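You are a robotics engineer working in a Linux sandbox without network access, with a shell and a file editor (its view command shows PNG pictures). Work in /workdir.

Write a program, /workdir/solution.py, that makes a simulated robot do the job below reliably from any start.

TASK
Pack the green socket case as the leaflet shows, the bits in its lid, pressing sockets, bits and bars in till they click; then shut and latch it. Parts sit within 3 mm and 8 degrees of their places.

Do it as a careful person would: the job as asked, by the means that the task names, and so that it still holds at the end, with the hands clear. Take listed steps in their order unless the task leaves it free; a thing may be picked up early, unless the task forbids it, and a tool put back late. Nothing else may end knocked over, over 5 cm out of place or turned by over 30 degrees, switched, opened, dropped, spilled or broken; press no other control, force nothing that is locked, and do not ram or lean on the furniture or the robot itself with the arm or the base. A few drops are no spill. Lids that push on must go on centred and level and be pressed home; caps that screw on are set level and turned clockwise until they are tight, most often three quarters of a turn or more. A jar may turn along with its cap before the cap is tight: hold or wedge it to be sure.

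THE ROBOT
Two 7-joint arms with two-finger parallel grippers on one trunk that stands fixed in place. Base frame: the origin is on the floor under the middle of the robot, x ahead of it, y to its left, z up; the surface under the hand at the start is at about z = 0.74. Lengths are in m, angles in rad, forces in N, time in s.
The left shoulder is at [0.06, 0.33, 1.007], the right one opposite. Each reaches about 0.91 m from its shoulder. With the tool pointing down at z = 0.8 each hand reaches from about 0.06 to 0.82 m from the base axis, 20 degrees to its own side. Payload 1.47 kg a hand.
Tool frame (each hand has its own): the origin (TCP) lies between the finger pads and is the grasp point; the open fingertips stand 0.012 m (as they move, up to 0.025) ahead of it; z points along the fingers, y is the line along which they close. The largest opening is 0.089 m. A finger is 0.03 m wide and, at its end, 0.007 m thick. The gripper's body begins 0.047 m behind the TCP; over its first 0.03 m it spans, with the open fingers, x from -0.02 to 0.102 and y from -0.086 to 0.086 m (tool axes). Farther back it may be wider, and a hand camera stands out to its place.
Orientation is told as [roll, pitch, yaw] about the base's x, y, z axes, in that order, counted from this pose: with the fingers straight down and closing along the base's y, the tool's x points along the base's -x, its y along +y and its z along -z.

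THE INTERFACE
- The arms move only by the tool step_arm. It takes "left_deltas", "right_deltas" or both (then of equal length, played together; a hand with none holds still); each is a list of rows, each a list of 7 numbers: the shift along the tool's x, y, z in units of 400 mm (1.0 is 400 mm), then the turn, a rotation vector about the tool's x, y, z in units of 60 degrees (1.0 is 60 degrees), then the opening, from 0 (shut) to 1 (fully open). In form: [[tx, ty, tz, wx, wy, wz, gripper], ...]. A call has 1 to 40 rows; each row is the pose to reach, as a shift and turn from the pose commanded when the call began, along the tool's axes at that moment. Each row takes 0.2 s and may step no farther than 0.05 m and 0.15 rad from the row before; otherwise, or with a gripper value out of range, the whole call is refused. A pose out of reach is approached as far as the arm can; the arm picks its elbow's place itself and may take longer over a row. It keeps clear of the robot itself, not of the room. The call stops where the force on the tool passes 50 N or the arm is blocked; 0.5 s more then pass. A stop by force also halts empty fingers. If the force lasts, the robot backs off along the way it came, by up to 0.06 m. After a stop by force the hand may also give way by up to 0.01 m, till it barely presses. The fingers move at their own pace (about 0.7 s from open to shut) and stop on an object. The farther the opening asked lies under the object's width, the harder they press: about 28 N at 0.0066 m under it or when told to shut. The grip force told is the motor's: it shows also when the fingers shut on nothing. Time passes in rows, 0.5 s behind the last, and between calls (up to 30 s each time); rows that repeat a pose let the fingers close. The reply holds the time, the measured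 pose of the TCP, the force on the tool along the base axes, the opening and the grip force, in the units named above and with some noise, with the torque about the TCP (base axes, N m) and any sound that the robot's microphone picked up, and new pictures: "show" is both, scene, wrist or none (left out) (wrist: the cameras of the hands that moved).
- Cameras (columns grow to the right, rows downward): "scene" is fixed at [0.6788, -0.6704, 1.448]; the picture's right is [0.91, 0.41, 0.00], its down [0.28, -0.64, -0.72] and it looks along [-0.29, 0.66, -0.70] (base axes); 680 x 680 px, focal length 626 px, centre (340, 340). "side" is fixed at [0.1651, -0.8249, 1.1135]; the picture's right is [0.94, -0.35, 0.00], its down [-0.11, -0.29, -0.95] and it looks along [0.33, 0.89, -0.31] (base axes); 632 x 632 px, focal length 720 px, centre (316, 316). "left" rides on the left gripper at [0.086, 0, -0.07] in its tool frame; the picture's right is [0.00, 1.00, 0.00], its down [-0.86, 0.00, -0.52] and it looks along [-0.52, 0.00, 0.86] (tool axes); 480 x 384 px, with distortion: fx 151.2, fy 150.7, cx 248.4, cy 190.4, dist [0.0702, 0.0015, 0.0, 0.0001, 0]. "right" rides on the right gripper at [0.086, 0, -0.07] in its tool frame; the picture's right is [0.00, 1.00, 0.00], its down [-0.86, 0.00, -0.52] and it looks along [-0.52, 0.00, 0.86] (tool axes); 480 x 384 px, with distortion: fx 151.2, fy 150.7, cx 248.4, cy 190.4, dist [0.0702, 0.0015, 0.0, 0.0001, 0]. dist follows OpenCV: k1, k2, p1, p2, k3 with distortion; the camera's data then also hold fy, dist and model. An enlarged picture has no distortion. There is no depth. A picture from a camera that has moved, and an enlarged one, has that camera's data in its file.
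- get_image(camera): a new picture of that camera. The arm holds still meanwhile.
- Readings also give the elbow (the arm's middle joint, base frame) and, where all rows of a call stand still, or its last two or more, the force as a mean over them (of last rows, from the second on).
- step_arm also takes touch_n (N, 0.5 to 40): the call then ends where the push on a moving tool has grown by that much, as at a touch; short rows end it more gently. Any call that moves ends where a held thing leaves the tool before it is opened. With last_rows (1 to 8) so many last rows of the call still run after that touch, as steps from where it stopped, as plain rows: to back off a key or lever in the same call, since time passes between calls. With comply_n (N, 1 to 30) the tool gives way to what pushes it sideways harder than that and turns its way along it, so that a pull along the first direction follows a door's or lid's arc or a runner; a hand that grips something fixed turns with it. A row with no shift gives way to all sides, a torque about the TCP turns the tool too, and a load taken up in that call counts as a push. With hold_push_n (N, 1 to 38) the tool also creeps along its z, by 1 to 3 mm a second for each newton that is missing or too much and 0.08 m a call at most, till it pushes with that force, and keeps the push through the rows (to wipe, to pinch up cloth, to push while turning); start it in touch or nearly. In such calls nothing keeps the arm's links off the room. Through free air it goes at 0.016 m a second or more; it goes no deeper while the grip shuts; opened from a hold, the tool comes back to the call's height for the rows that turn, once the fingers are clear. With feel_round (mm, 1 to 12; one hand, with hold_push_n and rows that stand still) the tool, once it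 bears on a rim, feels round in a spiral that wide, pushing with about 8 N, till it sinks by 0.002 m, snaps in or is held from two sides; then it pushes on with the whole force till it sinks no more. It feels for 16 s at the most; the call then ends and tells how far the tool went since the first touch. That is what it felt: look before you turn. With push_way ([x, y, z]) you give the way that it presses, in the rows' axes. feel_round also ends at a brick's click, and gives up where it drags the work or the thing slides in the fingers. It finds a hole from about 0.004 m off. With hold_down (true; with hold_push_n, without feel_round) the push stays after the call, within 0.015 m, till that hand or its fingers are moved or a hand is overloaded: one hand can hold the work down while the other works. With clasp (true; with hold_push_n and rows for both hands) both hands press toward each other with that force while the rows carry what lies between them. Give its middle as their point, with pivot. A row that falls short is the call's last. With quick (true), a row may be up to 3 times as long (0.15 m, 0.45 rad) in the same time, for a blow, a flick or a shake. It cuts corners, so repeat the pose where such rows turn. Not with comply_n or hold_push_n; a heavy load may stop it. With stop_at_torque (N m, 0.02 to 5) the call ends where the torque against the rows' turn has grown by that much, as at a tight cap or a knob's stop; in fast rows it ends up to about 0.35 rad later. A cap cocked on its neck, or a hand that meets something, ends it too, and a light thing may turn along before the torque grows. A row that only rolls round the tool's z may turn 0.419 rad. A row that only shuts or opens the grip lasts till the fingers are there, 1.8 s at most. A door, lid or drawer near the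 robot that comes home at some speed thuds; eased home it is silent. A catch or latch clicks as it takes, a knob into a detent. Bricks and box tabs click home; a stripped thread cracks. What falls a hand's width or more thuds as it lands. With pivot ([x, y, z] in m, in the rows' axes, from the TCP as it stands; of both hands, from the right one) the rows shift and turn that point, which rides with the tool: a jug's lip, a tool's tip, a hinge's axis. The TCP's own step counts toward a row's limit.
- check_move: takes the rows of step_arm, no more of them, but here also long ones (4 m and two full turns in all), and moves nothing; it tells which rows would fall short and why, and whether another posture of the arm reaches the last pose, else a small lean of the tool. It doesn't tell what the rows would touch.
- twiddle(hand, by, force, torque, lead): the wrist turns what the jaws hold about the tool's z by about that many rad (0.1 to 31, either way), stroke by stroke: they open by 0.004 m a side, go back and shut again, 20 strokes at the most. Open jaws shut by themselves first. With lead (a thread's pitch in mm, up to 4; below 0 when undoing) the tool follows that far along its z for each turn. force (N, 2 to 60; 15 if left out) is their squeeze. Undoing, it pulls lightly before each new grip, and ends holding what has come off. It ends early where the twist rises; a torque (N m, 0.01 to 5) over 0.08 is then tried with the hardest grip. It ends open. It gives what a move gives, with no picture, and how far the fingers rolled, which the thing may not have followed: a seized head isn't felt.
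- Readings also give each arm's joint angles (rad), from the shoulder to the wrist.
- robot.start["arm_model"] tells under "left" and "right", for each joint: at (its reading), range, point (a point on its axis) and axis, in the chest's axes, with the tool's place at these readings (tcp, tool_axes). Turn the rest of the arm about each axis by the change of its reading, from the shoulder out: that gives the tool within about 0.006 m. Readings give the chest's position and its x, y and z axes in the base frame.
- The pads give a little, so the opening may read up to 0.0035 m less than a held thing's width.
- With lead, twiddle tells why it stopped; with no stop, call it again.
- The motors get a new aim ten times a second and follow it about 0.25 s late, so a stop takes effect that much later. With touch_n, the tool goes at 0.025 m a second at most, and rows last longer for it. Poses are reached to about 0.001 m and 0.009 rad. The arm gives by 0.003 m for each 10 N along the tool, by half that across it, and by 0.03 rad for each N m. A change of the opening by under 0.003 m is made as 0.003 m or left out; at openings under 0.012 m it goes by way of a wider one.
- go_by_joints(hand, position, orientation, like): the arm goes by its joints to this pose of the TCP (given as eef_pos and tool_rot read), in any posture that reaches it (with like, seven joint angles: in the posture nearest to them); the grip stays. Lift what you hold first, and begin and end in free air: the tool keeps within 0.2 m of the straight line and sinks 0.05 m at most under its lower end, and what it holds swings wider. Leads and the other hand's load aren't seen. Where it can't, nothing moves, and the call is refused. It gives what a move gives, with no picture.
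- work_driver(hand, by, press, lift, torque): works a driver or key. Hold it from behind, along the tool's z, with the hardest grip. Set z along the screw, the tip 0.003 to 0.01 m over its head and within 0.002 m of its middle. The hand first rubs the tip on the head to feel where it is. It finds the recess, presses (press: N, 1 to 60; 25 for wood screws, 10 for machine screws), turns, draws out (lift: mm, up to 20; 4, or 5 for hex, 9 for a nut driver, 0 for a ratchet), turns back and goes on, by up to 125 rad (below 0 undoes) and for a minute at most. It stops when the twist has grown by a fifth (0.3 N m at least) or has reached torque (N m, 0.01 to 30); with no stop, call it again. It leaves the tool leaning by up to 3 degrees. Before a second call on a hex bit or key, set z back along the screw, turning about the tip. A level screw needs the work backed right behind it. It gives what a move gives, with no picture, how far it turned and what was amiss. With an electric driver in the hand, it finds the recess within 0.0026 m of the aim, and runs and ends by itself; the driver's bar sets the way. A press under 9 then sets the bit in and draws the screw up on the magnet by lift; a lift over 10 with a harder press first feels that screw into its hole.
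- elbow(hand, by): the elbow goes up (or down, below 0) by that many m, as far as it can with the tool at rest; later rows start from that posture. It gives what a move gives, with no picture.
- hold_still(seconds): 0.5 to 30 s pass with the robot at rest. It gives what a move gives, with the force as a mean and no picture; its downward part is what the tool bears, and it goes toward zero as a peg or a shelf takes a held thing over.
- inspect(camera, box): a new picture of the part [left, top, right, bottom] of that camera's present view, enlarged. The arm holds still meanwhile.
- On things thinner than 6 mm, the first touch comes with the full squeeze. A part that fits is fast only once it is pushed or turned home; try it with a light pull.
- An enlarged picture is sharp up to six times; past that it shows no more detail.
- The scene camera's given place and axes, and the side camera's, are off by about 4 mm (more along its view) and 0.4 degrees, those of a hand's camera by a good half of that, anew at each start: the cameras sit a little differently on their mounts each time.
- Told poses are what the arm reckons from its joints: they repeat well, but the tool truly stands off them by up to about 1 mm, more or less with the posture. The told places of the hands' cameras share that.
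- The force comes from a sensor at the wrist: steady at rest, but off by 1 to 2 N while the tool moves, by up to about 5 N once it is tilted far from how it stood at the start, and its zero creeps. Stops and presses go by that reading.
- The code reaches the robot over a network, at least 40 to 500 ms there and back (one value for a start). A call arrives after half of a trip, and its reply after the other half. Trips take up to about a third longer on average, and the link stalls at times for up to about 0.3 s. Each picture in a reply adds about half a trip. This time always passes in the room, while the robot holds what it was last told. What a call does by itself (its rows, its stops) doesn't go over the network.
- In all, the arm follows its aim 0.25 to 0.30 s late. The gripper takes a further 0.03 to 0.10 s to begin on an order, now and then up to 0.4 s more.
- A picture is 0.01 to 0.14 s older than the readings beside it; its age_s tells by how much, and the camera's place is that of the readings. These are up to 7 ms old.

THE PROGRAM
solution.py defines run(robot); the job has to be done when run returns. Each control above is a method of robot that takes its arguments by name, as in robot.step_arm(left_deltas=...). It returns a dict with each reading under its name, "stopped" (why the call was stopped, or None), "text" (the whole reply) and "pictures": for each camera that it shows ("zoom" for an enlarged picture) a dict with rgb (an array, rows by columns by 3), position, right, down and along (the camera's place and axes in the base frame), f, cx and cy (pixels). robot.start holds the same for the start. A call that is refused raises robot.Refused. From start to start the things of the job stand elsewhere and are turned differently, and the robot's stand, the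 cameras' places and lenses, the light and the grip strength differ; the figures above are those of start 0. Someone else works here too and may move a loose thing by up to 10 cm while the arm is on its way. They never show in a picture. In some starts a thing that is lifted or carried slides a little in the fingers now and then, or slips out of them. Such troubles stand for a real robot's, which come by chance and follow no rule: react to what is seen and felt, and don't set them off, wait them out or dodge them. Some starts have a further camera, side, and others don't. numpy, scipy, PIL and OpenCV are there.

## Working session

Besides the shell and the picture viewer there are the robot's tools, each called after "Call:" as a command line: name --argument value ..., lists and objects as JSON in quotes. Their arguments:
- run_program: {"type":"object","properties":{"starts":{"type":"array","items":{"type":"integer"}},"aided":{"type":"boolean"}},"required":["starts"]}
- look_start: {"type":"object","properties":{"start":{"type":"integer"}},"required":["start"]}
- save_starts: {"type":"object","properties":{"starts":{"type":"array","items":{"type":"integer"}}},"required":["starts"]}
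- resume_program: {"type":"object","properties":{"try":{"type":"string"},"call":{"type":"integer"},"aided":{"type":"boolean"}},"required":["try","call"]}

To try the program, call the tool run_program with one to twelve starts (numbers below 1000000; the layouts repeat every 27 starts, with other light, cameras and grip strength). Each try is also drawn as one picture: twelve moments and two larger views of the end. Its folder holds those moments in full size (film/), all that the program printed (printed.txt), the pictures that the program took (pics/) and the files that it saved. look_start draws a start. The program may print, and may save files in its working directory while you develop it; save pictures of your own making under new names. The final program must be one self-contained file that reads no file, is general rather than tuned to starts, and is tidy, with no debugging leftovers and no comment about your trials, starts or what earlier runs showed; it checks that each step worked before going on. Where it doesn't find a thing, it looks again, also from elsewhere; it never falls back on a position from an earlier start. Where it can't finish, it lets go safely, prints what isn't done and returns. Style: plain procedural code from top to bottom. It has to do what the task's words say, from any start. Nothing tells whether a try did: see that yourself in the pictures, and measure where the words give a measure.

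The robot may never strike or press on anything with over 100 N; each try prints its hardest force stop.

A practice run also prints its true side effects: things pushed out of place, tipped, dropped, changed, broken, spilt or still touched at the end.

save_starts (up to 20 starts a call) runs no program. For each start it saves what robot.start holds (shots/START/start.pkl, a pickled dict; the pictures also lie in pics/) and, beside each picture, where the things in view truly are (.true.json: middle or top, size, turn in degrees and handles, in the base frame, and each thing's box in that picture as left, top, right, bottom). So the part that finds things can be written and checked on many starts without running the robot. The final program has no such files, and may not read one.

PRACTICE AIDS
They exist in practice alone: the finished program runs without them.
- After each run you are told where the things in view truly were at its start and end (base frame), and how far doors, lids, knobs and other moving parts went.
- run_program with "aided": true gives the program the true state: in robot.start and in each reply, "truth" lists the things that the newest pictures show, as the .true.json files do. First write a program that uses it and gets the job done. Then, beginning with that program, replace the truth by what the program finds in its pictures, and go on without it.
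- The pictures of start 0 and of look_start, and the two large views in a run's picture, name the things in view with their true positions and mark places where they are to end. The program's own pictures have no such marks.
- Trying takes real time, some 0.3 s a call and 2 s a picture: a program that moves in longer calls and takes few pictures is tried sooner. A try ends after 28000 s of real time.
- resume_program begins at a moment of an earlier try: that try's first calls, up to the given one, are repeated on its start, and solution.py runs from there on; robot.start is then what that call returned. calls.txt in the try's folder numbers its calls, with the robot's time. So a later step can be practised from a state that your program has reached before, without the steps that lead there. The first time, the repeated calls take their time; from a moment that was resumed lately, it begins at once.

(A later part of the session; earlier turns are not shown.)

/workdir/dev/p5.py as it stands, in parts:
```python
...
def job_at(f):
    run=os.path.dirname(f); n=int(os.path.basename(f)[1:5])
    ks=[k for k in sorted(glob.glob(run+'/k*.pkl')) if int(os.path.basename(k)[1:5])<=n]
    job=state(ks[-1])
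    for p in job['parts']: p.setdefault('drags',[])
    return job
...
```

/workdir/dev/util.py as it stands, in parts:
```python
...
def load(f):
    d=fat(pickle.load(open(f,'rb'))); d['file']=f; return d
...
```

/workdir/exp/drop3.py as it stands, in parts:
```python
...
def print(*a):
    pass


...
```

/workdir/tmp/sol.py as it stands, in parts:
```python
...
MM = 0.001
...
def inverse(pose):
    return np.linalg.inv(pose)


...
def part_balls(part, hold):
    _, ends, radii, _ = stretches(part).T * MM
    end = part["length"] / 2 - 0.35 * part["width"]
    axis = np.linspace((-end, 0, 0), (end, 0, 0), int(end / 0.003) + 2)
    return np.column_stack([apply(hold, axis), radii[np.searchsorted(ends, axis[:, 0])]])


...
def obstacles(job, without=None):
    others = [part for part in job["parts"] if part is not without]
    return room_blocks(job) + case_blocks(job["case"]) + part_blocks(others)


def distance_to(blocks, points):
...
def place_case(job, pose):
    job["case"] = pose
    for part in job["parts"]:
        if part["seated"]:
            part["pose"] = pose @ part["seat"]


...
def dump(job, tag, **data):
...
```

```bash
cd /workdir && cat src/70_handling.py src/90_main.py
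```

```text
# ---------------------------------------------------------------- taking parts up and putting them down

def rise(job, hand, opening=None):
    glide(job, hand, raised(job[hand]["aim"]), opening, 0.015)


def ease_off(job, hand):
    """Take the push off without moving the tool."""
    arm = job[hand]
    play(job, hand, line(arm["aim"], moved_to(arm["aim"], arm["pose"][:3, 3]), 0.02))


def release(job, hand, margin):
    """Open the fingers by the margin on each side, and further while they still pinch something."""
    arm = job[hand]
    for _ in range(3):
        play(job, hand, [arm["aim"]], arm["width"] + 2 * margin)
        if arm["squeeze"] < 8:
            break
    arm["part"] = None


def slide_clear(job, hand):
    """Draw the held part out from under the latch flap, if it lies there."""
    arm = job[hand]
    ways = np.array([shift(*way) @ arm["aim"] for far in (0, 0.008, 0.016, 0.024, 0.032) for way in ring(0, far, 8)])
    free = clearance(case_blocks(job["case"])[:2], shift(z=0.004) @ ways, part_balls(arm["part"], arm["hold"])) > -0.003
    free[1:] &= clearance(obstacles(job, arm["part"]), ways[1:], gripper_balls(arm["width"])) > 0
    if free.argmax() > 0:
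        feel(job, hand, shift(z=0.001) @ ways[free.argmax()], 6)


def holds_fast(job, hand):
    """Lift the gripped part by stages; if the hand comes to bear the case as well, set it back and say so."""
    arm = job[hand]
    ease_off(job, hand)
    start, heaviest = arm["aim"], 4.8 if arm["part"]["kind"] == "ratchet" else 2.8
    for height in (0.005, 0.012, 0.03):
        glide(job, hand, shift(z=height) @ start, pace=0.003)
        log("pull", arm["idle force"][2] - arm["force"][2])  #dev
        if arm["idle force"][2] - arm["force"][2] > heaviest:
            glide(job, hand, start, pace=0.002)
            return True
    return False


def squared(hold):
    """A part's pose in the tool once the pads have centred it and laid it along or across themselves."""
    x, y, z = hold[:3, 0]
    goal = shift(hold[0, 3], 0, hold[2, 3])
    goal[:3, 0] = unit(np.array((0, y, 0) if abs(y) > 0.8 else (x, 0, z)))
    return carried(hold, hold, goal)


def take(job, part, way):
    """Grip the part and lift it. Returns False if it lies otherwise than the way supposed, or holds fast."""
    hand = way["hand"]
    arm, supposed = job[hand], part["pose"]
    park(job, other(hand))
    part["failed grips"].append(way["tool"])
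    travel(job, hand, way["tool"], way["opening"])
    sight_part(job, hand, part)
    tool = carried(way["tool"], supposed, part["pose"])
    room = clearance(obstacles(job, part), tool[None], gripper_balls(way["opening"]))[0]
    cramped = room < min(way["room"], MM) - MM
    if cramped or gap(supposed, part["pose"])[0] > 0.005 or skew(supposed, part["pose"]) > 10 * DEG:
        return False
    settle(job, hand, shift(z=0.016 if is_upright(supposed) and not way["tips"] else 0.03) @ tool)
    arm["idle force"] = arm["force"]
    if feel(job, hand, tool, 5) and arm["pose"][2, 3] > tool[2, 3] + 0.002:
        job["stale"] = True
        raise Setback(f"the fingers met something over the {part['name']}")
    play(job, hand, [arm["aim"]], 0)
    if abs(arm["width"] - way["width"]) > min(0.005, way["width"] / 2):
        if arm["width"] < 0.003:
            forget_place(part)
        play(job, hand, [arm["aim"]], way["opening"])
        raise Setback(f"the fingers did not close on the {part['name']}")
    arm["part"], arm["hold"] = part, squared(inverse(moved_to(tool, arm["pose"][:3, 3])) @ part["pose"])
    pose, seat, part["pose"] = part["pose"], job["case"] @ part["seat"], None
    if is_aloft(part, pose) and holds_fast(job, hand):
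        release(job, hand, 0.002)
        part["seated"] = part["kind"] != "ratchet" and gap(pose, seat)[0] < 0.005 and skew(pose, seat) < 12 * DEG
        part["pose"] = seat if part["seated"] else pose
    else:
        part["failed grips"].pop()
        slide_clear(job, hand)
    rise(job, hand)
    return arm["part"] is not None


def fingertip_holds(part):
    """Ways to set the fingertips on the part, astride it or with a corner behind it: the opening, the tool's poses,
    and the direction in which they can push it, in degrees from its own, or None where they bear down on it."""
    def hold(along, back, up, opening, yaws, pushes=None):
        point = apply(pose, (along, 0, 0)) + apply(turn(z=heading(pose[:, 0]) + (pushes or 0) * DEG), (-back, 0, up))
        stances = [(0, x, 0) for x in (0, 10, -10)]
        if pushes is not None:
            stances = [(lean, 15, y) for lean in (35, 50) for y in (0, 4, -4)]
        tools = [tool_pose(point, heading(pose[:, 0]) + yaw * DEG, (0, lean * DEG))
                 @ shift(x * MM, y * MM, -tip_reach(opening)) for yaw in yaws for lean, x, y in stances]
        return opening, np.array(tools), pushes

    pose, middle = part["pose"], colour_offset(part)
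    if is_upright(pose):
        return [hold(np.sign(pose[2, 0]) * part["length"] / 2, 0, 0, 0, range(0, 360, 45))]
    firsts, lasts, radii, _ = stretches(part).T * MM
    radius = radii[np.searchsorted(lasts, middle)]
    return [hold(middle, 0, radius, 0, range(0, 360, 45)), hold(middle, 0, 0.66 * radius, 1.5 * radius, (0, 180)),
            hold(firsts[0], 0.009, radii[0] - 0.006, 0, range(0, 360, 90), 0),
            hold(lasts[0], 0.009, radii[0] - 0.006, 0, range(0, 360, 90), 180),
            *[hold(0, 2 * radius, 0.003 - radius, 0, (90, 270), pushes) for pushes in (90, 270)]]


def drag_strokes(job, part):
    """Ways to shift the part, plainly or with a turn but not up to the wall: the effort, and the moves step by step."""
    pose, walls, strokes = part["pose"], room_blocks(job), []
    middle = colour_spot(part, pose)
    to_square = wrap(heading(job["case"][:, 0]) - heading(pose[:, 0]) + np.arange(8) * 45 * DEG)
    twists = [0] + [twist for twist in to_square if 0.1 < abs(twist) < 1.8 and not is_upright(pose)]
    directions = ring(0, 1, 16) @ job["case"][:3, :3].T
    for twist, direction, far in itertools.product(twists, directions, (3, 6, 9, 13, 18, 25, 34, 46)):
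        if distance_to(walls, middle + far * MM * direction) < min(distance_to(walls, middle), 0.06):
            continue
        moves = [shift(*middle + share * far * MM * direction) @ turn(z=share * twist) @ shift(*-middle)
                 for share in np.linspace(0, 1, 10)]
        strokes.append((far / 20 + abs(twist), np.array(moves)))
    return sorted(strokes, key=lambda each: each[0])


def doubt_of_drag(part, end, opening, pushes):
    """How unlikely that hold is to bring the part to that pose. Shut fingertips on top of a lying part can roll and
    turn it but slip along it, a push only works in its own direction, and what has been tried has not worked."""
    pose = part["pose"]
    way = colour_spot(part, end) - colour_spot(part, pose)
    tried = sum(hold == (opening, pushes) and gap(end, aim)[0] < 0.008 and skew(end, aim) < 0.3
                for hold, aim in part["drags"])
    if pushes is None:
        along = abs(way @ pose[:3, 0]) * (not is_upright(pose))
        return 3 * tried ** 2 + (along / 0.02 if opening else 1 + along / 0.002)
    off_course = abs(wrap(heading(way) - heading(pose[:, 0]) - pushes * DEG))
    return 3 * tried ** 2 if norm(way) > 0.005 and max(off_course, skew(pose, end)) < 0.5 else np.inf


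def way_to_drag(job, part):
    """The best way to move the part with the fingertips to where it can be gripped, or else to a new, open place."""
    blocks, balls = obstacles(job, part), part_balls(part, shift(z=0.002) @ part["pose"])
    least, holds = min(clearance(blocks, np.eye(4)[None], balls)[0], 0) - 0.002, fingertip_holds(part)
    best = {"cost": np.inf, "frees": False}
    for effort, moves in drag_strokes(job, part):
        if best["cost"] < effort + 2 or clearance(blocks, moves, balls).min() < least:
            continue
        end = moves[-1] @ part["pose"]
        grips = usable_grips(job, part, end, 1.2 * MM)
        openness = min(distance_to(blocks, colour_spot(part, end) + 0.012 * UP), 0.02)
        newness = min(0.015, gap(end, part["pose"])[0], *[gap(end, aim)[0] for _, aim in part["drags"]])
        effort += grips[0]["cost"] if grips else 55 - (openness + newness) / MM
        for (opening, tools, pushes), hand in itertools.product(holds, HANDS):
            cost = effort + doubt_of_drag(part, end, opening, pushes)
            if cost < best["cost"]:
                paths = (moves[::3, None] @ tools).reshape(-1, 4, 4)
                costs = strain(clearance(blocks, paths, gripper_balls(opening)), reach(job, hand, paths), 0)
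                costs = cost + costs.reshape(-1, len(tools)).max(0) + 0.5 * (np.arange(len(tools)) % 3 > 0)
                if costs.min() < best["cost"]:
                    best = {"cost": costs.min(), "frees": bool(grips), "hand": hand, "tool": tools[costs.argmin()],
                            "opening": opening, "pushes": pushes, "move": moves[-1]}
    return best


def drag(job, part, way):
    """Set the fingertips on or behind the part and move it along."""
    hand, tool = way["hand"], way["tool"]
    arm = job[hand]
    log("--- drag", part["name"], hand, fmt((way["move"] @ tool - tool)[:2, 3]), "twist %.0f" % (rotation_vector(way["move"])[2] / DEG), "cost %.1f hold %.0f/%s" % (way["cost"], way["opening"] / MM, way["pushes"]), "from", fmt((inverse(job["case"]) @ part["pose"])[:3, 3]), fmt((inverse(job["case"]) @ part["pose"])[:3, 0], 1, 2))  #dev
    part["drags"].append(((way["opening"], way["pushes"]), way["move"] @ part["pose"]))
    park(job, other(hand))
    travel(job, hand, tool, way["opening"])
    settle(job, hand, shift(z=0.02) @ tool)
    if way["pushes"] is None:
        feel(job, hand, shift(z=-0.008) @ tool, 3)
        glide(job, hand, shift(z=-0.003) @ arm["aim"])
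    else:
        feel(job, hand, tool, 3)
    feel(job, hand, way["move"] @ arm["aim"], 20)
    dragged = shift(z=tool[2, 3] - arm["pose"][2, 3]) @ arm["pose"] @ inverse(tool)
    part["pose"], part["failed grips"] = dragged @ part["pose"], []
    ease_off(job, hand)
    rise(job, hand)
    if off_case(job["case"], part["pose"][:3, 3]) < 0:
        track_case(job, hand, apply(inverse(job["case"]), part["pose"][:3, 3]) * (1, 0.6, 0), 0.1)


def put_down(job, hand, way):
    """Set the held part on the table."""
    arm = job[hand]
    part = arm["part"]
    travel(job, hand, way["goal"])
    sight_held(job, hand)
    tool = carried(way["goal"], way["goal"] @ arm["hold"], way["rest"])
    glide(job, hand, shift(z=0.03) @ tool, pace=0.015)
    for _ in range(3):
        touched = feel(job, hand, shift(z=-0.012) @ tool, 3.5)
        log("put down at", fmt(arm["pose"][2, 3] - tool[2, 3]))  #dev
        if arm["pose"][2, 3] < tool[2, 3] + 0.003:
            break
    if not touched or arm["pose"][2, 3] > tool[2, 3] + 0.006:
        job["stale"] = True
        raise Setback("there is no bare table where the part was to be put down")
    release(job, hand, (way["opening"] - way["width"]) / 2)
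    part["pose"] = way["rest"]
    rise(job, hand)


def put_aside(job, part, clear_of):
    """Try to take the part to a place on the table well clear of those blocks. Returns False if there is no way."""
    pose = part["pose"]
    ways = [way for way in ways_to_put_down(job, part, pose, usable_grips(job, part, pose, 0), 0)
            if distance_to(clear_of, way["rest"][:3, 3]) > part["length"]]
    if ways and take(job, part, ways[0]):
        put_down(job, ways[0]["hand"], ways[0])
    return bool(ways)


def work_free(job, part):
    """Drag a part that the fingers cannot get round to where they can; lift the ratchet out if that hems it in."""
    ratchet = the_ratchet(job)
    for _ in range(5):
        examine(job, hand_by(job, part["pose"]), part)
        if usable_grips(job, part, part["pose"], 0.7 * MM) or len(part["drags"]) == 15:
            break
        way = way_to_drag(job, part)
        by_ratchet = part is not ratchet and distance_to(part_blocks([ratchet]), part["pose"][:3, 3]) < 0.035
        if by_ratchet and (len(part["drags"]) > 1 or not way["frees"]) and len(ratchet["failed grips"]) < 3:
            log("--- ratchet out")  #dev
            ratchet["seated"] = False
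            if put_aside(job, ratchet, []):
                continue
        if np.isinf(way["cost"]):
            break
        drag(job, part, way)


def free_hand(job, hand):
    """After a setback: lift the hand, and put down what it still holds, at another spot each time that fails."""
    arm = job[hand]
    tried = [arm["aim"][:2, 3]]
    for _ in range(8):
        try:
            play(job, hand, line(arm["aim"], raised(arm["aim"]), 0.015))
            if not arm["part"]:
                return
            grip = {"hand": hand, "tool": arm["aim"], "width": arm["width"], "opening": arm["width"] + 0.01,
                    "tips": False, "cost": 0}
            ways = [way for way in ways_to_put_down(job, arm["part"], arm["aim"] @ arm["hold"], [grip], 0)
                    if norm(way["rest"][:2, 3] - tried).min() > 0.04]
            if ways and len(tried) < 4:
                tried.append(ways[0]["rest"][:2, 3])
                put_down(job, hand, ways[0])
            else:
                feel(job, hand, shift(z=-0.09) @ arm["aim"], 3)
                release(job, hand, 0.005)
        except (Setback, job["robot"].Refused) as setback:
            print(f"Setback in freeing the {hand} hand: {setback}")


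def back_away(job, hand):
    """Open the fingers, draw them back and lift the hand."""
    arm = job[hand]
    if not arm["parked"]:
        ease_off(job, hand)
        play(job, hand, [arm["aim"]], max(arm["opening"], 0.022))
        play(job, hand, line(arm["aim"], arm["aim"] @ shift(z=-0.035), 0.005))
        play(job, hand, line(arm["aim"], raised(arm["aim"], TABLE + 0.13), 0.015))


# ---------------------------------------------------------------- the job

def begin(robot):
    start = robot.start
    chest = shift(*start["chest position"])
    chest[:3, :3] = np.transpose(start["chest axes"])
    job = {"robot": robot, "parts": leaflet_parts(), "surveys": 0, "stale": True, "clicked": False,
           "shut": False, "latched": False}
    for hand in HANDS:
        job[hand] = {"chest": chest, "part": None, "parked": False, "mount_error": np.zeros(3), "mount errors": [],
                     "model": {key: np.array(value, float) for key, value in start["arm_model"][hand].items()}}
    note_readings(job, start)
    for hand in HANDS:
        arm, lens = job[hand], start["pictures"][hand]
        arm.update(aim=arm["pose"], opening=min(arm["width"], FULL_OPENING), lens=lens, cast=colour_cast(lens),
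                   mount=inverse(arm["pose"]) @ camera_pose(lens))
    return job


def pack(job, part):
    """Bring one part into its seat, looking again after each setback."""
    setbacks, part["not at"], part["failed grips"], part["drags"] = 0, [], [], []
    for _ in range(24):
        if part["seated"] or setbacks == 7:
            break
        checkpoint(job)  #dev
        try:
            if job["stale"] or part["pose"] is None:
                survey(job)
                if part["pose"] is None or part["score"] < 0.55:
                    search_case(job, part)
            if part["pose"] is None:
                raise Setback(f"the {part['name']} is not in view")
            make_room(job, part)
            way = next_move(job, part)
            log("--- move", part["name"], way["hand"], fmt(yaw_and_lean(way["tool"])[1], 1 / DEG, 0), "cost %.1f room %.1f open %.0f/%.0f" % (way["cost"], way["room"] / MM, way["opening"] / MM, way["width"] / MM), "seat" if way["rest"] is None else fmt(way["rest"][:3, 3]))  #dev
            if take(job, part, way):
                if way["rest"] is None:
                    seat_part(job, way["hand"], way["goal"])
                else:
                    put_down(job, way["hand"], way)
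        except (Setback, job["robot"].Refused) as setback:
            print(f"Setback with the {part['name']}: {setback}")
            log("!!!!!", setback)  #dev
            setbacks += 1
            for hand in HANDS:
                free_hand(job, hand)


def check_packing(job):
    """Look whether the ratchet, which no clip holds, still lies in its seat."""
    ratchet, hand = the_ratchet(job), hand_by(job, job["case"])
    fly(job, hand, camera_over(job[hand], apply(job["case"], (0.01, 0, 0)), 0.15, heading(job["case"][:, 0])), 0.08)
    [lies_in_seat(job, hand, part) for part in job["parts"]]  #dev
    if not lies_in_seat(job, hand, ratchet):
        ratchet["seated"], ratchet["pose"] = False, None
        pack(job, ratchet)
    if not ratchet["seated"]:
        raise Setback("the ratchet has left its seat")


def close_case(job):
    """Shut and latch the case, looking again after each setback."""
    for _ in range(7):
        if job["latched"]:
            break
        checkpoint(job)  #dev
        try:
            if job["stale"]:
                survey(job)
            if job["shut"]:
                sight_shut_case(job, other(latch_stance(job)[0]))
            else:
                check_packing(job)
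                draw_case(job, lid_in_reach)
                shut_lid(job)
            checkpoint(job)  #dev
            latch(job)
        except (Setback, job["robot"].Refused) as setback:
            print(f"Setback with the lid: {setback}")
            log("!!!!!", setback)  #dev
            job["stale"] = True
            for hand in HANDS:
                back_away(job, hand)


def run(robot):
    robot = Counting(robot)  #dev
    job = begin(robot)
    for part in job["parts"] * 3:
        pack(job, part)
    if all(part["seated"] for part in job["parts"]):
        close_case(job)
    for hand in HANDS:
        try:
            park(job, hand)
        except (Setback, robot.Refused) as setback:
            print(f"The {hand} hand is lifted but not parked: {setback}")
    left_out = [part["name"] for part in job["parts"] if not part["seated"]]
    if left_out:
        print("Not done: the case is still open, and these are not packed:", ", ".join(left_out))
    elif not job["latched"]:
        print("Not done: the case is packed but not", "latched." if job["shut"] else "shut.")
    else:
        print("The case is packed, shut and latched.")
```

```bash
cd /workdir && cat src/40_things.py; grep -n "def obstacles" -A12 src/*.py; grep -n "def part_balls" -A14 src/*.py; grep -n "def distance_to" -A12 src/*.py; grep -n "def case_blocks" -A22 src/*.py
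```

```text
# ---------------------------------------------------------------- the things of the job, in mm
# A part's x runs along it: toward a socket's hexagon, a bit's or bar's tip, the ratchet's handle.
# The case's origin is on the table under the middle of its tray, with x toward the hinge.

SOCKETS = [(10, "red", 17), (11, "orange", 18), (12, "yellow", 18.5), (13, "green", 19),
           (14, "blue", 20.5), (15, "purple", 22), (17, "pink", 24), (19, "white", 26)]
BITS = ["red", "orange", "yellow", "green", "blue", "purple", "white"]
PEGS = [110.1, 79.85, 49.3, 18.4, -12.55, -43.9, -75.4, -107.2]
BIT_CLIPS = [105, 70, 35, 0, -35, -70, -105]


def band(x0, x1, radius, colour):
    rims = [hoop(x0, radius, 2), hoop(x1, radius, 2)]
    if colour == "white":
        return np.vstack([*rims, hoop((x0 + x1) / 2, radius, 2, colour),
                          *[flanks(x0, x1, 0.6 * radius, -2, stray, 4) for stray in ("cloth", "shell")]])
    inside = [hoop(x, radius, 1.5, colour, count=12) for x in (x0 + 1, (x0 + x1) / 2, x1 - 1)]
    beside = [hoop(x, radius, -1.5, colour, count=12) for x in (x0 - 1.2, x1 + 1.2)]
    return np.vstack([*rims, *inside, *beside, flanks(x0, x1, radius + 1.2, -2, colour, 4)])


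def socket_model(size, colour, radius):
    return np.vstack([flanks(-14, 14, radius, 3), band(-3, 10.7, radius, colour),
                      hoop(-14.3, radius, 1), hoop(14.3, radius, 1),
                      hoop(-15, radius - 0.6, 1, face=-1), hoop(15, radius - 0.6, 1.5, face=1),
                      hoop(-15, 3, 0.5, "dark", -1, 6), hoop(-15, 5.2, 0.7, face=-1),
                      hoop(15, 0.53 * size, 0.7, face=1)])


def bit_model(colour):
    return np.vstack([flanks(-24, 0, 8.6, 3), band(-16, -1, 8.6, colour), hoop(-24.3, 8.5, 1.5),
                      hoop(-25, 7.9, 0.5, face=-1), hoop(-25, 3, 0.3, "dark", -1, 6),
                      flanks(7, 13, 3.6, 0.7, count=3), flanks(15, 22, 2.7, 0.7, count=3),
                      flanks(8, 23, 1, 1.5, "dark", 5), flanks(12, 23, 7, -0.7, "dark", 3)])


def bar_model(length):
    end = length / 2
    outline = [flanks(1 - end, 18 - end, 8.5, 2.5), flanks(21 - end, 23 - end, 7.2, 0.5, count=2),
               flanks(27 - end, -5, 5.7, end / 60), flanks(-3, 11, 6, 0.5, count=4),
               flanks(14, end - 13, 5.7, end / 50), flanks(end - 9, end - 1, 4.9, 0.8, count=3)]
    crosswise = [hoop(0.5 - end, 8.4, 2.5), hoop(-end, 7.9, 0.5, face=-1), hoop(-end, 3, 0.3, "dark", -1, 6),
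                 hoop(25.2 - end, 5.7, 1.5), hoop(-4, 5.9, 1), hoop(12, 5.9, 1.2), hoop(end - 11.7, 5.6, 2),
                 hoop(end - 0.3, 4.9, 2)]
    not_there = [*[flanks(-end, end, 1.5, -2, stray) for stray in ("dark", "cloth", "shell")],
                 flanks(end + 7, end + 18, 5.7, -1, count=4), flanks(-end - 18, -end - 7, 5.7, -1, count=4)]
    return np.vstack(outline + crosswise + not_there)


def ratchet_model():
    handle = np.vstack([flanks(22, 92, 9.7, 2, count=10), flanks(22, 92, 5, 1, "dark"), hoop(14.5, 10.4, 2, "red"),
                        hoop(11.4, 10.4, 1.5), hoop(17.9, 10.4, 1.5)])
    handle[:, 2] -= 3.3 * MM
    return np.vstack([handle, circle((-85.5, 0, 3), 15.7, 1.5), circle((-85.5, 0, 3.5), 11.7, 2),
                      marks(ring((-85.5, 0, 3.5), 9.5), 1, "dark"),
                      *[stroke((-55, y, -1), (8, y, -1), 0.7, 10) for y in (-5.7, 5.7)]])


def model_on_table(part, pose):
    """The part on the table, where one that stands is little more than a ring that hides the cloth."""
    if not is_upright(pose):
        return part["model"]
    _, top, radius, _ = stretches(part)[0]
    outline = [] if part["kind"] == "socket" else [hoop(top - 4, radius, 2.5, face=1)]
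    return np.vstack([part["model"], *outline, hoop(top, radius - 1.5, -2, "cloth", 1, 12)])


def model_in_case(part):
    """The part against the case's dark floor, where its bare metal stands out and its dark stretches don't."""
    model, radius, end = part["model"], part["width"] / MM / 2, part["length"] / MM / 2
    if part["kind"] == "bar":
        bare = [flanks(2 - end, end - 2, 2, 6, "chrome", 12), flanks(2 - end, 16 - end, 6.5, 1.5, "chrome", 4)]
    elif part["kind"] == "ratchet":
        bare = [flanks(-70, 8, 1.5, 5, "chrome", 12)]
    else:
        places, front = ((-12, -9, -6, 12.7), 15) if part["kind"] == "socket" else ((-23, -20.5, -18), 1)
        bare = [hoop(x, radius, 5 / len(places), "chrome", count=12) for x in places]
        bare += [hoop(-end, radius - 2, 1.25, "chrome", -1, 12), hoop(front, radius - 1.5, 1.25, "chrome", 1, 12)]
        if part["name"] == "white bit":
            bare += [flanks(2 - end, front - 2, radius + 1.5, -7, "chrome"),
                     flanks(-end - 3, front + 3, 0.9 * radius, -4, "chrome", 2)]
    return np.vstack([model[model[:, 10] != LAYERS.index("dark")], *bare])


def seat_marks(part):
    """What shows at a part's place in the case: the part itself, or what is printed there."""
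    x, y, _ = part["seat"][:3, 3] / MM
    end, half = part["length"] / MM / 2, part["width"] / MM / 2
    if part["seated"]:
        return placed(part["model"][part["model"][:, 11] > 0], part["seat"], 0.04 if part["kind"] == "bit" else 0.2)
    if part["kind"] == "socket":
        disc = marks(ring((x, y, 5), half - 0.5, 6), 0.7, part["colour"])
        return np.vstack([circle((x, y, 5), half + 1.6, 1.5), disc])
    if part["kind"] == "bit":
        return frame(157, 181, y - 3.7, y + 3.7, 5, 0.7, 2)
    outlines = [(6.2, 55, -15), (10.2, -23, -80)] if part["kind"] == "ratchet" else [(5.7, y + end - 26, y - end + 30)]
    rows = [stroke((x + side, y0, 5), (x + side, y1, 5), 0.5) for half, y0, y1 in outlines for side in (half, -half)]
    return np.vstack([*rows, stroke((x - 4, y - end, 5), (x + 4, y - end, 5), 0.3, 2)])


def case_model(parts):
    rows = [patch(np.linspace(-55, 215, 10), (-133, 133), 27, 1, "shell"),
            patch((-72, 72, 84, 228), np.linspace(-110, 110, 6), 27, 1, "shell"), *map(seat_marks, parts)]
    for y, colour in zip(BIT_CLIPS, BITS):
        rows += [frame(99.7, 119.7, y - 15, y + 15, 5, 1.5), patch((101.5, 118), (y - 10, y + 10), 5, 0.7, colour)]
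    for side, (inset, z) in itertools.product((1, -1), [(1.1, 27), (9.5, 5)]):
        x, y = 78 + side * (153 - inset), side * (136 - inset)
        rows += [stroke((middle - 50, y, z), (middle + 50, y, z), 0.4, 6, (0, -side, 0)) for middle in (0, 156)]
        if x < 0 or z == 5:
            rows += [stroke((x, -110, z), (x, 110, z), 0.8, 12, (-side, 0, 0.3))]
    return np.vstack(rows)


def shut_case_model():
    """The green top of the lid and its yellow and black label."""
    return np.vstack([frame(-34, 38, -75, 75, 54.5, 8, 10), stroke((-8, -70, 54.5), (-8, 70, 54.5), 2, 10),
                      patch((-5, 35), np.linspace(-71, 71, 6), 54.5, 1.5, "yellow"),
                      patch(np.linspace(-60, 60, 5), (-120, -80, 80, 120), 54, 2, "shell")])


def finger_model(opening):
    tip, rows = tip_reach(opening) / MM, []
    for side in (1, -1):
        pad, plate, back = side * (opening / MM / 2 + np.array([0, 2, 6.2]))
        rows += [stroke((-15, pad, tip - 30), (-15, pad, tip - 6), 1, 10),
                 stroke((-10, pad, tip - 1), (10, pad, tip - 1), 1, 10),
                 stroke((16, back, tip - 16), (16, back, tip - 5), 1, 10),
                 stroke((15, plate, tip - 1.4), (15, back, tip - 1.4), 0.7)]
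    return np.vstack(rows)


def new_part(name, kind, colour, model, length, width, rest, seat, facing, slope=0.0):
    """rest and slope tell how it lies on the table, seat and facing how it sits in the case."""
    return {"name": name, "kind": kind, "colour": colour, "model": model, "length": length * MM, "width": width * MM,
            "rest": shift(z=rest * MM) @ turn(y=slope * DEG), "seat": shift(*np.multiply(seat, MM)) @ facing,
            "pose": None, "score": 0, "last at": None, "seated": False, "failed grips": [], "drags": [], "not at": []}


def leaflet_parts():
    """The parts in the order in which the leaflet packs them."""
    upright, rightward = turn(y=-90 * DEG), turn(z=-90 * DEG)
    parts = [new_part(f"{size} mm socket", "socket", colour, socket_model(size, colour, width / 2),
                      30, width, width / 2, (47, y, 20), upright) for (size, colour, width), y in zip(SOCKETS, PEGS)]
    parts += [new_part("long bar", "bar", "white", bar_model(150), 150, 17, 7.25, (-3, 47, 16), rightward, 1.3),
              new_part("short bar", "bar", "white", bar_model(75), 75, 17, 7.45, (-3, -82.1, 16), rightward, 3.5),
              new_part("ratchet", "ratchet", "red", ratchet_model(), 203, 26, 13, (-47, -6, 19), rightward)]
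    return parts + [new_part(f"{colour} bit", "bit", colour, bit_model(colour), 50, 17.3, 8.6, (156, y, 17), np.eye(4))
                    for colour, y in zip(BITS, BIT_CLIPS)]


def the_ratchet(job):
    return next(part for part in job["parts"] if part["kind"] == "ratchet")


def box_corners(low, high):
    return np.array(list(itertools.product(*zip(low, high)))) * MM


def finger_solids(view):
    """The fingers that stand in a view, by their corners."""
    tip, half = tip_reach(view["width"]) / MM, view["width"] / MM / 2
    boxes = [box_corners((-17, half - 1, tip - 45), (17, half + 7.5, tip + 1)),
             box_corners((-9, half, tip - 60), (9, half + 15, tip - 6))]
    return [apply(view["tool"], corners * (1, side, 1)) for corners in boxes for side in (1, -1)]


def part_solid(part, pose, margin=1.5):
    """The corners of a prism round the part."""
    spokes = np.roll(ring(0, part["width"] / 2 + margin * MM), 1, axis=1)
    end = np.array([part["length"] / 2 + margin * MM, 0, 0])
    return apply(pose, np.vstack([spokes - end, spokes + end]))


def known_solids(job):
    return [part_solid(part, part["pose"], 5) for part in job["parts"] if part["pose"] is not None]


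def off_case(case, point):
    """How far the point lies outside the open case; below 0 if inside."""
    x, y, _ = apply(inverse(case), point)
    return max(abs(x - 0.078) - 0.153, abs(y) - 0.136)


def is_upright(pose):
    return abs(pose[2, 0]) > 0.7


def at_rest(part, pose):
    """How the part stands or lies over the origin of a level surface when it is set down from that pose."""
    if is_upright(pose):
        return shift(z=part["length"] / 2) @ turn(y=-np.sign(pose[2, 0]) * 90 * DEG)
    return turn(z=heading(pose[:, 0])) @ part["rest"]


def is_aloft(part, pose):
    """Whether the part at that pose is off the table: in the case, or leaning on it."""
    return pose[2, 3] > TABLE + at_rest(part, pose)[2, 3] + 0.1 * MM


def may_hide(case, view, point):
    """Whether the case can stand between the camera and a point beside it."""
    x, y, _ = apply(inverse(case), [view["camera"][:3, 3], point]).T
    return not (x.max() < -0.075 or x.min() > 0.266 or y.max() < -0.136 or y.min() > 0.136)


def case_solids(case):
    """The open case, the tabs on its lid and its latch flap, by their corners."""
    boxes = [((-76, -137, 0), (234, 137, 28)), ((234, -96, 10), (240, 96, 28)), ((234, -25, 20), (266, 25, 34))]
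    return [apply(case, box_corners(low, high)) for low, high in boxes]


def look_alikes(job, part):
    """What could be taken for a white or bare part in the case: the white label, or the seated sockets."""
    if part["name"] == "white bit":
        return [apply(job["case"], box_corners((98, BIT_CLIPS[-1] - 17, 5), (122, BIT_CLIPS[-1] + 17, 5)))]
    return [part_solid(each, each["pose"], 0) for each in job["parts"]
            if part["colour"] == "white" and each["kind"] == "socket" and each["seated"]]
src/50_clear.py:79:def obstacles(job, without=None):
src/50_clear.py-80-    others = [part for part in job["parts"] if part is not without]
src/50_clear.py-81-    return room_blocks(job) + case_blocks(job["case"]) + part_blocks(others)
src/50_clear.py-82-
src/50_clear.py-83-
src/50_clear.py-84-def distance_to(blocks, points):
src/50_clear.py-85-    columns = points.reshape(-1, 3).T.copy()
src/50_clear.py-86-    nearest = np.ones(columns.shape[1])
src/50_clear.py-87-    for to_block, half, is_round in blocks:
src/50_clear.py-88-        local = np.abs(to_block[:3, :3] @ columns + to_block[:3, 3:])
src/50_clear.py-89-        if is_round:
src/50_clear.py-90-            local[1], local[2] = np.linalg.norm(local[1:], axis=0), 0
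src/50_clear.py-91-        outside = local - half[:, None]
src/50_clear.py:29:def part_balls(part, hold):
src/50_clear.py-30-    _, ends, radii, _ = stretches(part).T * MM
src/50_clear.py-31-    end = part["length"] / 2 - 0.35 * part["width"]
src/50_clear.py-32-    axis = np.linspace((-end, 0, 0), (end, 0, 0), int(end / 0.003) + 2)
src/50_clear.py-33-    return np.column_stack([apply(hold, axis), radii[np.searchsorted(ends, axis[:, 0])]])
src/50_clear.py-34-
src/50_clear.py-35-
src/50_clear.py-36-def laden_balls(arm):
src/50_clear.py-37-    """The gripper and what it holds as balls."""
src/50_clear.py-38-    balls = gripper_balls(arm["opening"])
src/50_clear.py-39-    return np.vstack([balls, part_balls(arm["part"], arm["hold"])]) if arm["part"] else balls
src/50_clear.py-40-
src/50_clear.py-41-
src/50_clear.py-42-def block(pose, low, high, is_round=False):
src/50_clear.py-43-    """A box, or a cylinder along x, between two corners in mm."""
src/50_clear.py:84:def distance_to(blocks, points):
src/50_clear.py-85-    columns = points.reshape(-1, 3).T.copy()
src/50_clear.py-86-    nearest = np.ones(columns.shape[1])
src/50_clear.py-87-    for to_block, half, is_round in blocks:
src/50_clear.py-88-        local = np.abs(to_block[:3, :3] @ columns + to_block[:3, 3:])
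src/50_clear.py-89-        if is_round:
src/50_clear.py-90-            local[1], local[2] = np.linalg.norm(local[1:], axis=0), 0
src/50_clear.py-91-        outside = local - half[:, None]
src/50_clear.py-92-        nearest = np.minimum(nearest, np.linalg.norm(np.maximum(outside, 0), axis=0) + np.minimum(outside.max(0), 0))
src/50_clear.py-93-    return nearest.reshape(points.shape[:-1])
src/50_clear.py-94-
src/50_clear.py-95-
src/50_clear.py-96-def clearance(blocks, poses, balls):
src/50_clear.py:57:def case_blocks(case):
src/50_clear.py-58-    """The latch flap, the walls and floors, the pegs, and the clips for bars, ratchet and bits."""
src/50_clear.py-59-    boxes = [((232, -23, 0), (263, 23, 36)), ((232, -95, 0), (239, 95, 27)), ((-79, -23, 0), (-75, 23, 16)),
src/50_clear.py-60-             ((-75, -136, 0), (-69, 136, 27)), ((69, -136, 0), (87, 136, 29)), ((225, -136, 0), (232, 136, 27)),
src/50_clear.py-61-             ((-75, 130, 0), (232, 136, 27)), ((-75, -136, 0), (232, -130, 27)), ((-75, -136, 0), (232, 136, 4)),
src/50_clear.py-62-             ((-66, 61, 0), (-28, 99, 14)), ((-61, -97.5, 0), (-33, -87.5, 19))]
src/50_clear.py-63-    boxes += [((42.5, y - 4.5, 0), (51.5, y + 4.5, 14)) for y in PEGS]
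src/50_clear.py-64-    boxes += [((-14, y - 5, 0), (8, y + 5, 19)) for y in (112.5, -9, -55, -100.5)]
src/50_clear.py-65-    boxes += [((127, y - 12, 0), (139, y + 12, 20)) for y in BIT_CLIPS]
src/50_clear.py-66-    return [block(case, low, high) for low, high in boxes]
src/50_clear.py-67-
src/50_clear.py-68-
src/50_clear.py-69-def part_blocks(parts):
src/50_clear.py-70-    """Seated parts in their own shapes; loose ones, which are less well known, with their full width all along."""
src/50_clear.py-71-    blocks = []
src/50_clear.py-72-    for part in parts:
src/50_clear.py-73-        for first, last, radius, under in stretches(part) if part["pose"] is not None else ():
src/50_clear.py-74-            radius, under = (radius, under) if part["seated"] else (part["width"] / MM / 2, 0)
src/50_clear.py-75-            blocks.append(block(part["pose"], (first, -radius, -radius - under), (last, radius, radius - under), True))
src/50_clear.py-76-    return blocks
src/50_clear.py-77-
src/50_clear.py-78-
src/50_clear.py-79-def obstacles(job, without=None):
```

```bash
cd /workdir && cat dev/p5.py; echo ----; cat dev/p4.py; echo; sed -n 96,104p src/50_clear.py; ls runs/039_start*/ | grep -c search; ls runs/03*_start*/ | grep -c _sight; du -sh runs; df -h /workdir | tail -1
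```

```text
import sys; sys.path.insert(0,'/workdir/dev')
from vis import *
import re
def job_at(f):
    run=os.path.dirname(f); n=int(os.path.basename(f)[1:5])
    ks=[k for k in sorted(glob.glob(run+'/k*.pkl')) if int(os.path.basename(k)[1:5])<=n]
    job=state(ks[-1])
    for p in job['parts']: p.setdefault('drags',[])
    return job
if __name__=='__main__':
    out=[]
    for f in sys.argv[1:]:
        d,V=views_in(f); job=job_at(f); place_case(job,d['case'])
        part=[p for p in job['parts'] if p['name']==d['name']][0]
        t=time.time()
        pitch=max(0.062,0.6*part['length'])
        pose,score=identified(job,V,part,[fit_aloft(job,V,part,d['guess'][:3,3],0.62*pitch)])
        c=inverse(job['case'])@pose
        print(f[-30:],d['name'],'was %.2f now %.2f'%(d['score'],score),c[:3,3]/MM,c[:3,0],'%.0fs'%(time.time()-t),flush=True)
        out+=[overlay(v,[(part['model'],pose)],400,60,text='%s %.2f'%(f[-22:-11],score)) for v in V]
    while len(out)%4: out.append(out[0]*0)
    cv2.imwrite('/workdir/tmp/s1.png',np.vstack([np.hstack(out[i:i+4]) for i in range(0,len(out),4)])[...,::-1])
----
import sys; sys.path.insert(0,'/workdir/dev')
from p5 import *
W={v:k for k,v in NUM.items()}
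fs=[]; seen=[]
for r in sorted(glob.glob('/workdir/runs/029*')+glob.glob('/workdir/runs/031*')):
    for f in sorted(glob.glob(r+'/d*sight.pkl')):
        d=pickle.load(open(f,'rb'))
        if not d.get('truth') or not d['views'] or 'case' not in d or off_case(d['case'],d['pose'][:3,3])>-.005: continue
        n=d['name']; key=W[[s[0] for s in SOCKETS].index(int(n[:2]))]+' ' if 'socket' in n else n.split()[0]+' '
        T=[t for k,t in d['truth'].items() if k.startswith(key) and (('bit' in k)==('bit' in n))and 'case' not in k]
        if not T or norm(T[0]['centre']-d['pose'][:3,3])>.012: continue
        c=np.array(T[0]['centre'])
        if any(norm(c-s)<.0005 for s in seen): continue
        seen.append(c); fs.append((f,c))
for f,c in fs[int(sys.argv[1])::2]:
    d,V=views_in(f); job=job_at(f); place_case(job,d['case']); part=[p for p in job['parts'] if p['name']==d['name']][0]; part['seated']=False
    pose,score=fit_aloft(job,V,part,colour_spot(part,d['pose']),0.006)
    hid=[s for v in V for s in finger_solids(v)]+look_alikes(job,part)
    rest=shift(z=part['length']/2)@turn(y=-np.sign(pose[2,0])*90*DEG) if is_upright(pose) else turn(z=heading(pose[:,0]))@part['rest']
    p2,s2=fit(V,model_in_case(part),[shift(*pose[:2,3],TABLE+.005)@rest]*6,(1.5,1.5,0,0,0,4),hidden=hid,share=.6)
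    print(f[23:-10],d['name'][:8],'z %.1f'%((c[2]-TABLE)/MM),'free %.2f'%score,np.round((pose[:3,3]-c)/MM,1),'sl %.2f'%pose[2,0],'| rest %.2f'%s2,np.round((p2[:3,3]-c)/MM,1),flush=True)

def clearance(blocks, poses, balls):
    """For each tool pose, the least room round the balls. The table's height is well known, so its room counts more."""
    points = balls[:, :3] @ poses[:, :3, :3].transpose(0, 2, 1) + poses[:, None, :3, 3]
    over_table = 4 * (points[..., 2] - balls[:, 3] - TABLE)
    return np.minimum(distance_to(blocks, points) - balls[:, 3], over_table).min(1)


def wall_room(job, tools):
    """For tool poses over the case, the room between the hand and the wall or the leaflet."""
633
3184
15G	runs
/dev/vda        252G   17G   65G  21% /
```

```bash
cd /workdir && cat src/35_fit.py | sed -n 55,120p; grep -h "search" runs/039_start*/log.txt | awk '{print $NF}' | sort | uniq -c | tail -40
```

```text
def aspect(view, clear, model, poses):
    """For each pose: where the marks lie on the body, which face the camera, which show, and their edges' bins."""
    rotations, places, radii = poses[:, :3, :3], poses[:, None, :3, 3], model[:, 9]
    to_eye = (view["camera"][:3, 3] - places) @ rotations - model[:, :3]
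    sideways = np.cross(model[:, 3:6], to_eye)
    points = model[:, :3] + sideways * (radii / np.sqrt(np.maximum(norm(sideways) ** 2 - radii ** 2, 1e-6)))[..., None]
    pixels = project(view, points @ rotations.transpose(0, 2, 1) + places)[0]
    ahead = project(view, (points + MM * model[:, 3:6]) @ rotations.transpose(0, 2, 1) + places)[0] - pixels
    bins = np.round(np.arctan2(ahead[..., 1], ahead[..., 0]) / np.pi * EDGE_BINS).astype(int) % EDGE_BINS
    facing = (unit(to_eye) * model[:, 6:9]).sum(-1) >= 0.2 * norm(model[:, 6:9])
    facing &= norm(sideways) >= 2 * np.abs(radii)
    return points, facing, facing & clear.ravel()[pixel_index(view, pixels)], bins


def agreement(views, clears, model, poses, tolerance, share):
    """How well the poses, in groups that lie near their first, match the views: about 0 to 1."""
    aspects = [aspect(view, clear, model, poses[:, 0]) for view, clear in zip(views, clears)]
    facing, times_shown = np.sum([each[1:3] for each in aspects], axis=0)
    total, wanted = 0.0, np.maximum(model[:, 11], 0)
    for view, clear, (points, _, shown, bins) in zip(views, clears, aspects):
        pixels, depth = project(view, points[:, None] @ poses[..., :3, :3].swapaxes(2, 3) + poses[..., None, :3, 3])
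        index = pixel_index(view, pixels)
        weights = (shown * model[:, 11] / np.maximum(times_shown, 1))[:, None]
        for number in np.unique(model[:, 10]).astype(int):
            chosen = model[:, 10] == number
            values = layer(view, LAYERS[number]).ravel()
            if number == 0:
                distance = values[index[..., chosen] + clear.size * bins[:, None, chosen]] / np.float32(4)
                match = 1 / (1 + (distance / (0.7 + tolerance * view["f"] / depth[:, :1, chosen])) ** 2)
            else:
                match = values[index[..., chosen]] / np.float32(255)
            total = total + (match * weights[..., chosen]).sum(-1)
    possible = (times_shown > 0) @ wanted + 0.03 * np.abs(model[:, 11]).sum() / len(views)
    return total / np.maximum(possible, share * (facing > 0) @ wanted)[:, None]


def fit(views, model, guesses, spread, axes=np.eye(4), hidden=(), rounds=12, share=0.0):
    """The pose near one of the guesses that matches the views best, and its agreement.

    spread tells how far it may lie from a guess: three shifts in mm and three turns in degrees along the axes.
    hidden lists solids that stand before the thing; share is how much of it has to show for a full score."""
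    random = np.random.default_rng(0)
    clears = [clear_pixels(view, hidden) for view in views]
    guesses = np.reshape(guesses, (-1, 4, 4))
    scale = np.array(spread) * np.repeat([MM, DEG], 3)
    offsets = np.zeros((len(guesses), 6))
    extent = max(scale[:3].max(), MM)
    for step in np.geomspace(1, 0.12 * MM / extent, rounds):
        tries = random.normal(size=(len(guesses), 48 if len(guesses) > 4 else 160, 6)) * step * (scale > 0)
        tries *= random.uniform(size=(*tries.shape[:2], 1)) * 1.2 + 0.2
        tries[:, 0] = 0
        tries += offsets[:, None]
        changes = (tries * scale).reshape(-1, 2, 3) @ axes[:3, :3].T
        poses = np.repeat(guesses, tries.shape[1], axis=0)
        poses[:, :3, 3] += changes[:, 0]
        poses[:, :3, :3] = Rotation.from_rotvec(changes[:, 1]).as_matrix() @ poses[:, :3, :3]
        poses = poses.reshape(len(guesses), -1, 4, 4)
        scores = np.vstack([agreement(views, clears, model, poses[i:i + 8], 0.25 * MM + 0.4 * step * extent, share)
                            for i in range(0, len(poses), 8)])
        scores -= 0.002 * norm(tries) ** 2
        best = scores.argmax(1)
        kept = np.argsort(-scores.max(1))[:max(2, int(0.7 * len(guesses)))]
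        guesses, offsets = guesses[kept], tries[kept, best[kept]]
    return poses[kept[0], best[kept[0]]], scores.max()
     12 0.35
     14 0.36
     16 0.37
      9 0.38
      9 0.39
     13 0.40
     15 0.41
      9 0.42
     13 0.43
     21 0.44
     14 0.45
     16 0.46
     13 0.47
     14 0.48
     17 0.49
      8 0.50
     14 0.51
      3 0.52
      4 0.53
      1 0.54
      1 0.55
      1 0.56
      2 0.57
      1 0.58
      3 0.59
      3 0.60
      2 0.61
      6 0.62
      5 0.63
      4 0.64
      3 0.65
      4 0.66
      7 0.67
      8 0.68
      6 0.69
      9 0.70
      6 0.71
      8 0.72
      1 0.73
      1 0.77
```

```bash
cd /workdir && cat > dev/p6.py <<'E'
import sys; sys.path.insert(0,'/workdir/dev')
from p5 import *
import collections
rows=[]; cache={}
for f in sorted(glob.glob('/workdir/runs/039_start*/d*search.pkl')):
    d=pickle.load(open(f,'rb'))
    if d['score']<0.42: continue
    job=job_at(f); place_case(job,d['case']); part=[p for p in job['parts'] if p['name']==d['name']][0]
    b=part_balls(part,d['pose'])
    g=(distance_to(obstacles(job,part),b[:,:3])-b[:,3])
    c=inverse(d['case'])@d['pose']
    rows.append((d['name'],d['score'],g.min()/MM,c[:3,3]/MM,c[2,0],f[14:]))
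pickle.dump(rows,open('/workdir/tmp/p6.pkl','wb'))
for name in sorted({r[0] for r in rows}):
    R=[r for r in rows if r[0]==name]
    print(name,'strong gaps',' '.join('%.0f'%r[2] for r in R if r[1]>0.56))
    print('   weak',' '.join('%.0f:%.0f'%(100*r[1],r[2]) for r in sorted(R,key=lambda r:-r[1]) if r[1]<=0.56)[:420])
E
timeout 560 python3 dev/p6.py
```

```text
13 mm socket strong gaps -2 -2
   weak 50:-8 49:-8 49:-7 49:-6 48:-2 48:2 48:-7 48:-15 48:-7 46:-6 46:-15 45:-14 45:-11 44:4 44:-6 44:-7 44:-7 43:-10 42:-14
14 mm socket strong gaps 4 -2 -1 -2
   weak 
17 mm socket strong gaps -3
   weak 
green bit strong gaps -6 -2 1 -5 -0 1 1
   weak 
orange bit strong gaps 1 -0 -1 1 -1 0 1 1 1 0 1 1 0
   weak 56:1 55:1 54:-15 53:-8 53:-12 51:-11 51:-15 49:-6 49:-6 48:-11 48:-3 47:-8 47:-12 45:-12 45:-14 44:-5 44:-14 44:-8 44:-12 43:3 43:-5 43:-7 43:2
red bit strong gaps -3 1 0 1 2 2 2 2 2 1 2 1 -15 1 1 2 2 -1 1 -3 -4 -4 -4 -4 -3 -2 1 2 1
   weak 50:-1 50:-9 49:-6 48:-12 48:-1 48:-4 48:0 47:-13 44:4 44:3 43:4 43:4 42:5
short bar strong gaps 1 -2 0 1 1 1 1 1 1 1 1 1 1
   weak 
white bit strong gaps 1 -3 -1 1 -0
   weak 53:-11 53:-9 52:-12 52:-13 52:-13 51:-13 51:-10 51:-4 51:-9 51:-12 51:-5 51:-8 51:-4 51:-3 51:-15 51:3 51:-14 50:-11 50:-11 50:-8 50:-0 50:-12 49:-5 49:-11 49:-13 49:-11 49:-2 49:-10 49:-9 49:-6 49:-11 49:-3 49:-8 48:-13 48:-16 48:-13 47:-15 47:-0 47:3 47:-13 47:-13 47:-12 47:-1 47:-0 47:-13 47:-9 46:-13 46:-12 46:-13 46:-3 46:-9 46:-4 46:-7 46:-5 46:-9 46:-14 46:-13 46:-7 46:-5 46:-13 45:-6 45:-9 45:-16 45:-4 45:-3 
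yellow bit strong gaps 1 0 -1 -1 1
   weak 
```

```bash
cd /workdir && sed -e 's/obstacles(job,part)/fixed_blocks(job)/' dev/p6.py > dev/p7.py && timeout 560 python3 dev/p7.py
```

```text
13 mm socket strong gaps -2 -2
   weak 50:-8 49:-8 49:-7 49:-6 48:-2 48:2 48:-7 48:-15 48:-7 46:-6 46:-15 45:-14 45:-8 44:4 44:-6 44:-7 44:-2 43:-10 42:-14
14 mm socket strong gaps 4 -2 -1 -2
   weak 
17 mm socket strong gaps -3
   weak 
green bit strong gaps 1 4 1 -5 -0 1 1
   weak 
orange bit strong gaps 2 -0 -1 1 -1 0 1 1 1 1 1 1 1
   weak 56:1 55:1 54:-15 53:-8 53:-12 51:-11 51:-15 49:-6 49:-6 48:-11 48:-3 47:-8 47:-12 45:-12 45:-14 44:-5 44:-14 44:-8 44:-12 43:10 43:-5 43:-7 43:2
red bit strong gaps -0 2 0 1 2 2 2 2 2 1 2 1 -15 1 1 2 2 1 1 1 1 1 1 1 1 -2 1 2 1
   weak 50:-1 50:-9 49:-6 48:-12 48:-1 48:-4 48:0 47:-13 44:4 44:5 43:4 43:6 42:16
short bar strong gaps 1 -2 0 1 1 1 1 3 1 1 1 1 1
   weak 
white bit strong gaps 1 1 -1 1 -0
   weak 53:-11 53:-9 52:-12 52:-13 52:-13 51:-13 51:-10 51:-4 51:-9 51:-12 51:-5 51:-8 51:-4 51:-3 51:-15 51:3 51:-14 50:-11 50:-11 50:-8 50:-0 50:-12 49:-5 49:-11 49:-13 49:-11 49:-2 49:-10 49:-9 49:-6 49:-11 49:-3 49:-8 48:-13 48:-16 48:-13 47:-15 47:-0 47:3 47:-13 47:-13 47:-12 47:-1 47:-0 47:-13 47:-9 46:-13 46:-12 46:-13 46:-3 46:-9 46:-4 46:-7 46:-5 46:-9 46:-14 46:-13 46:-7 46:-5 46:-13 45:-6 45:-9 45:-16 45:-4 45:-3 
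yellow bit strong gaps 1 0 -1 -1 1
   weak 
```

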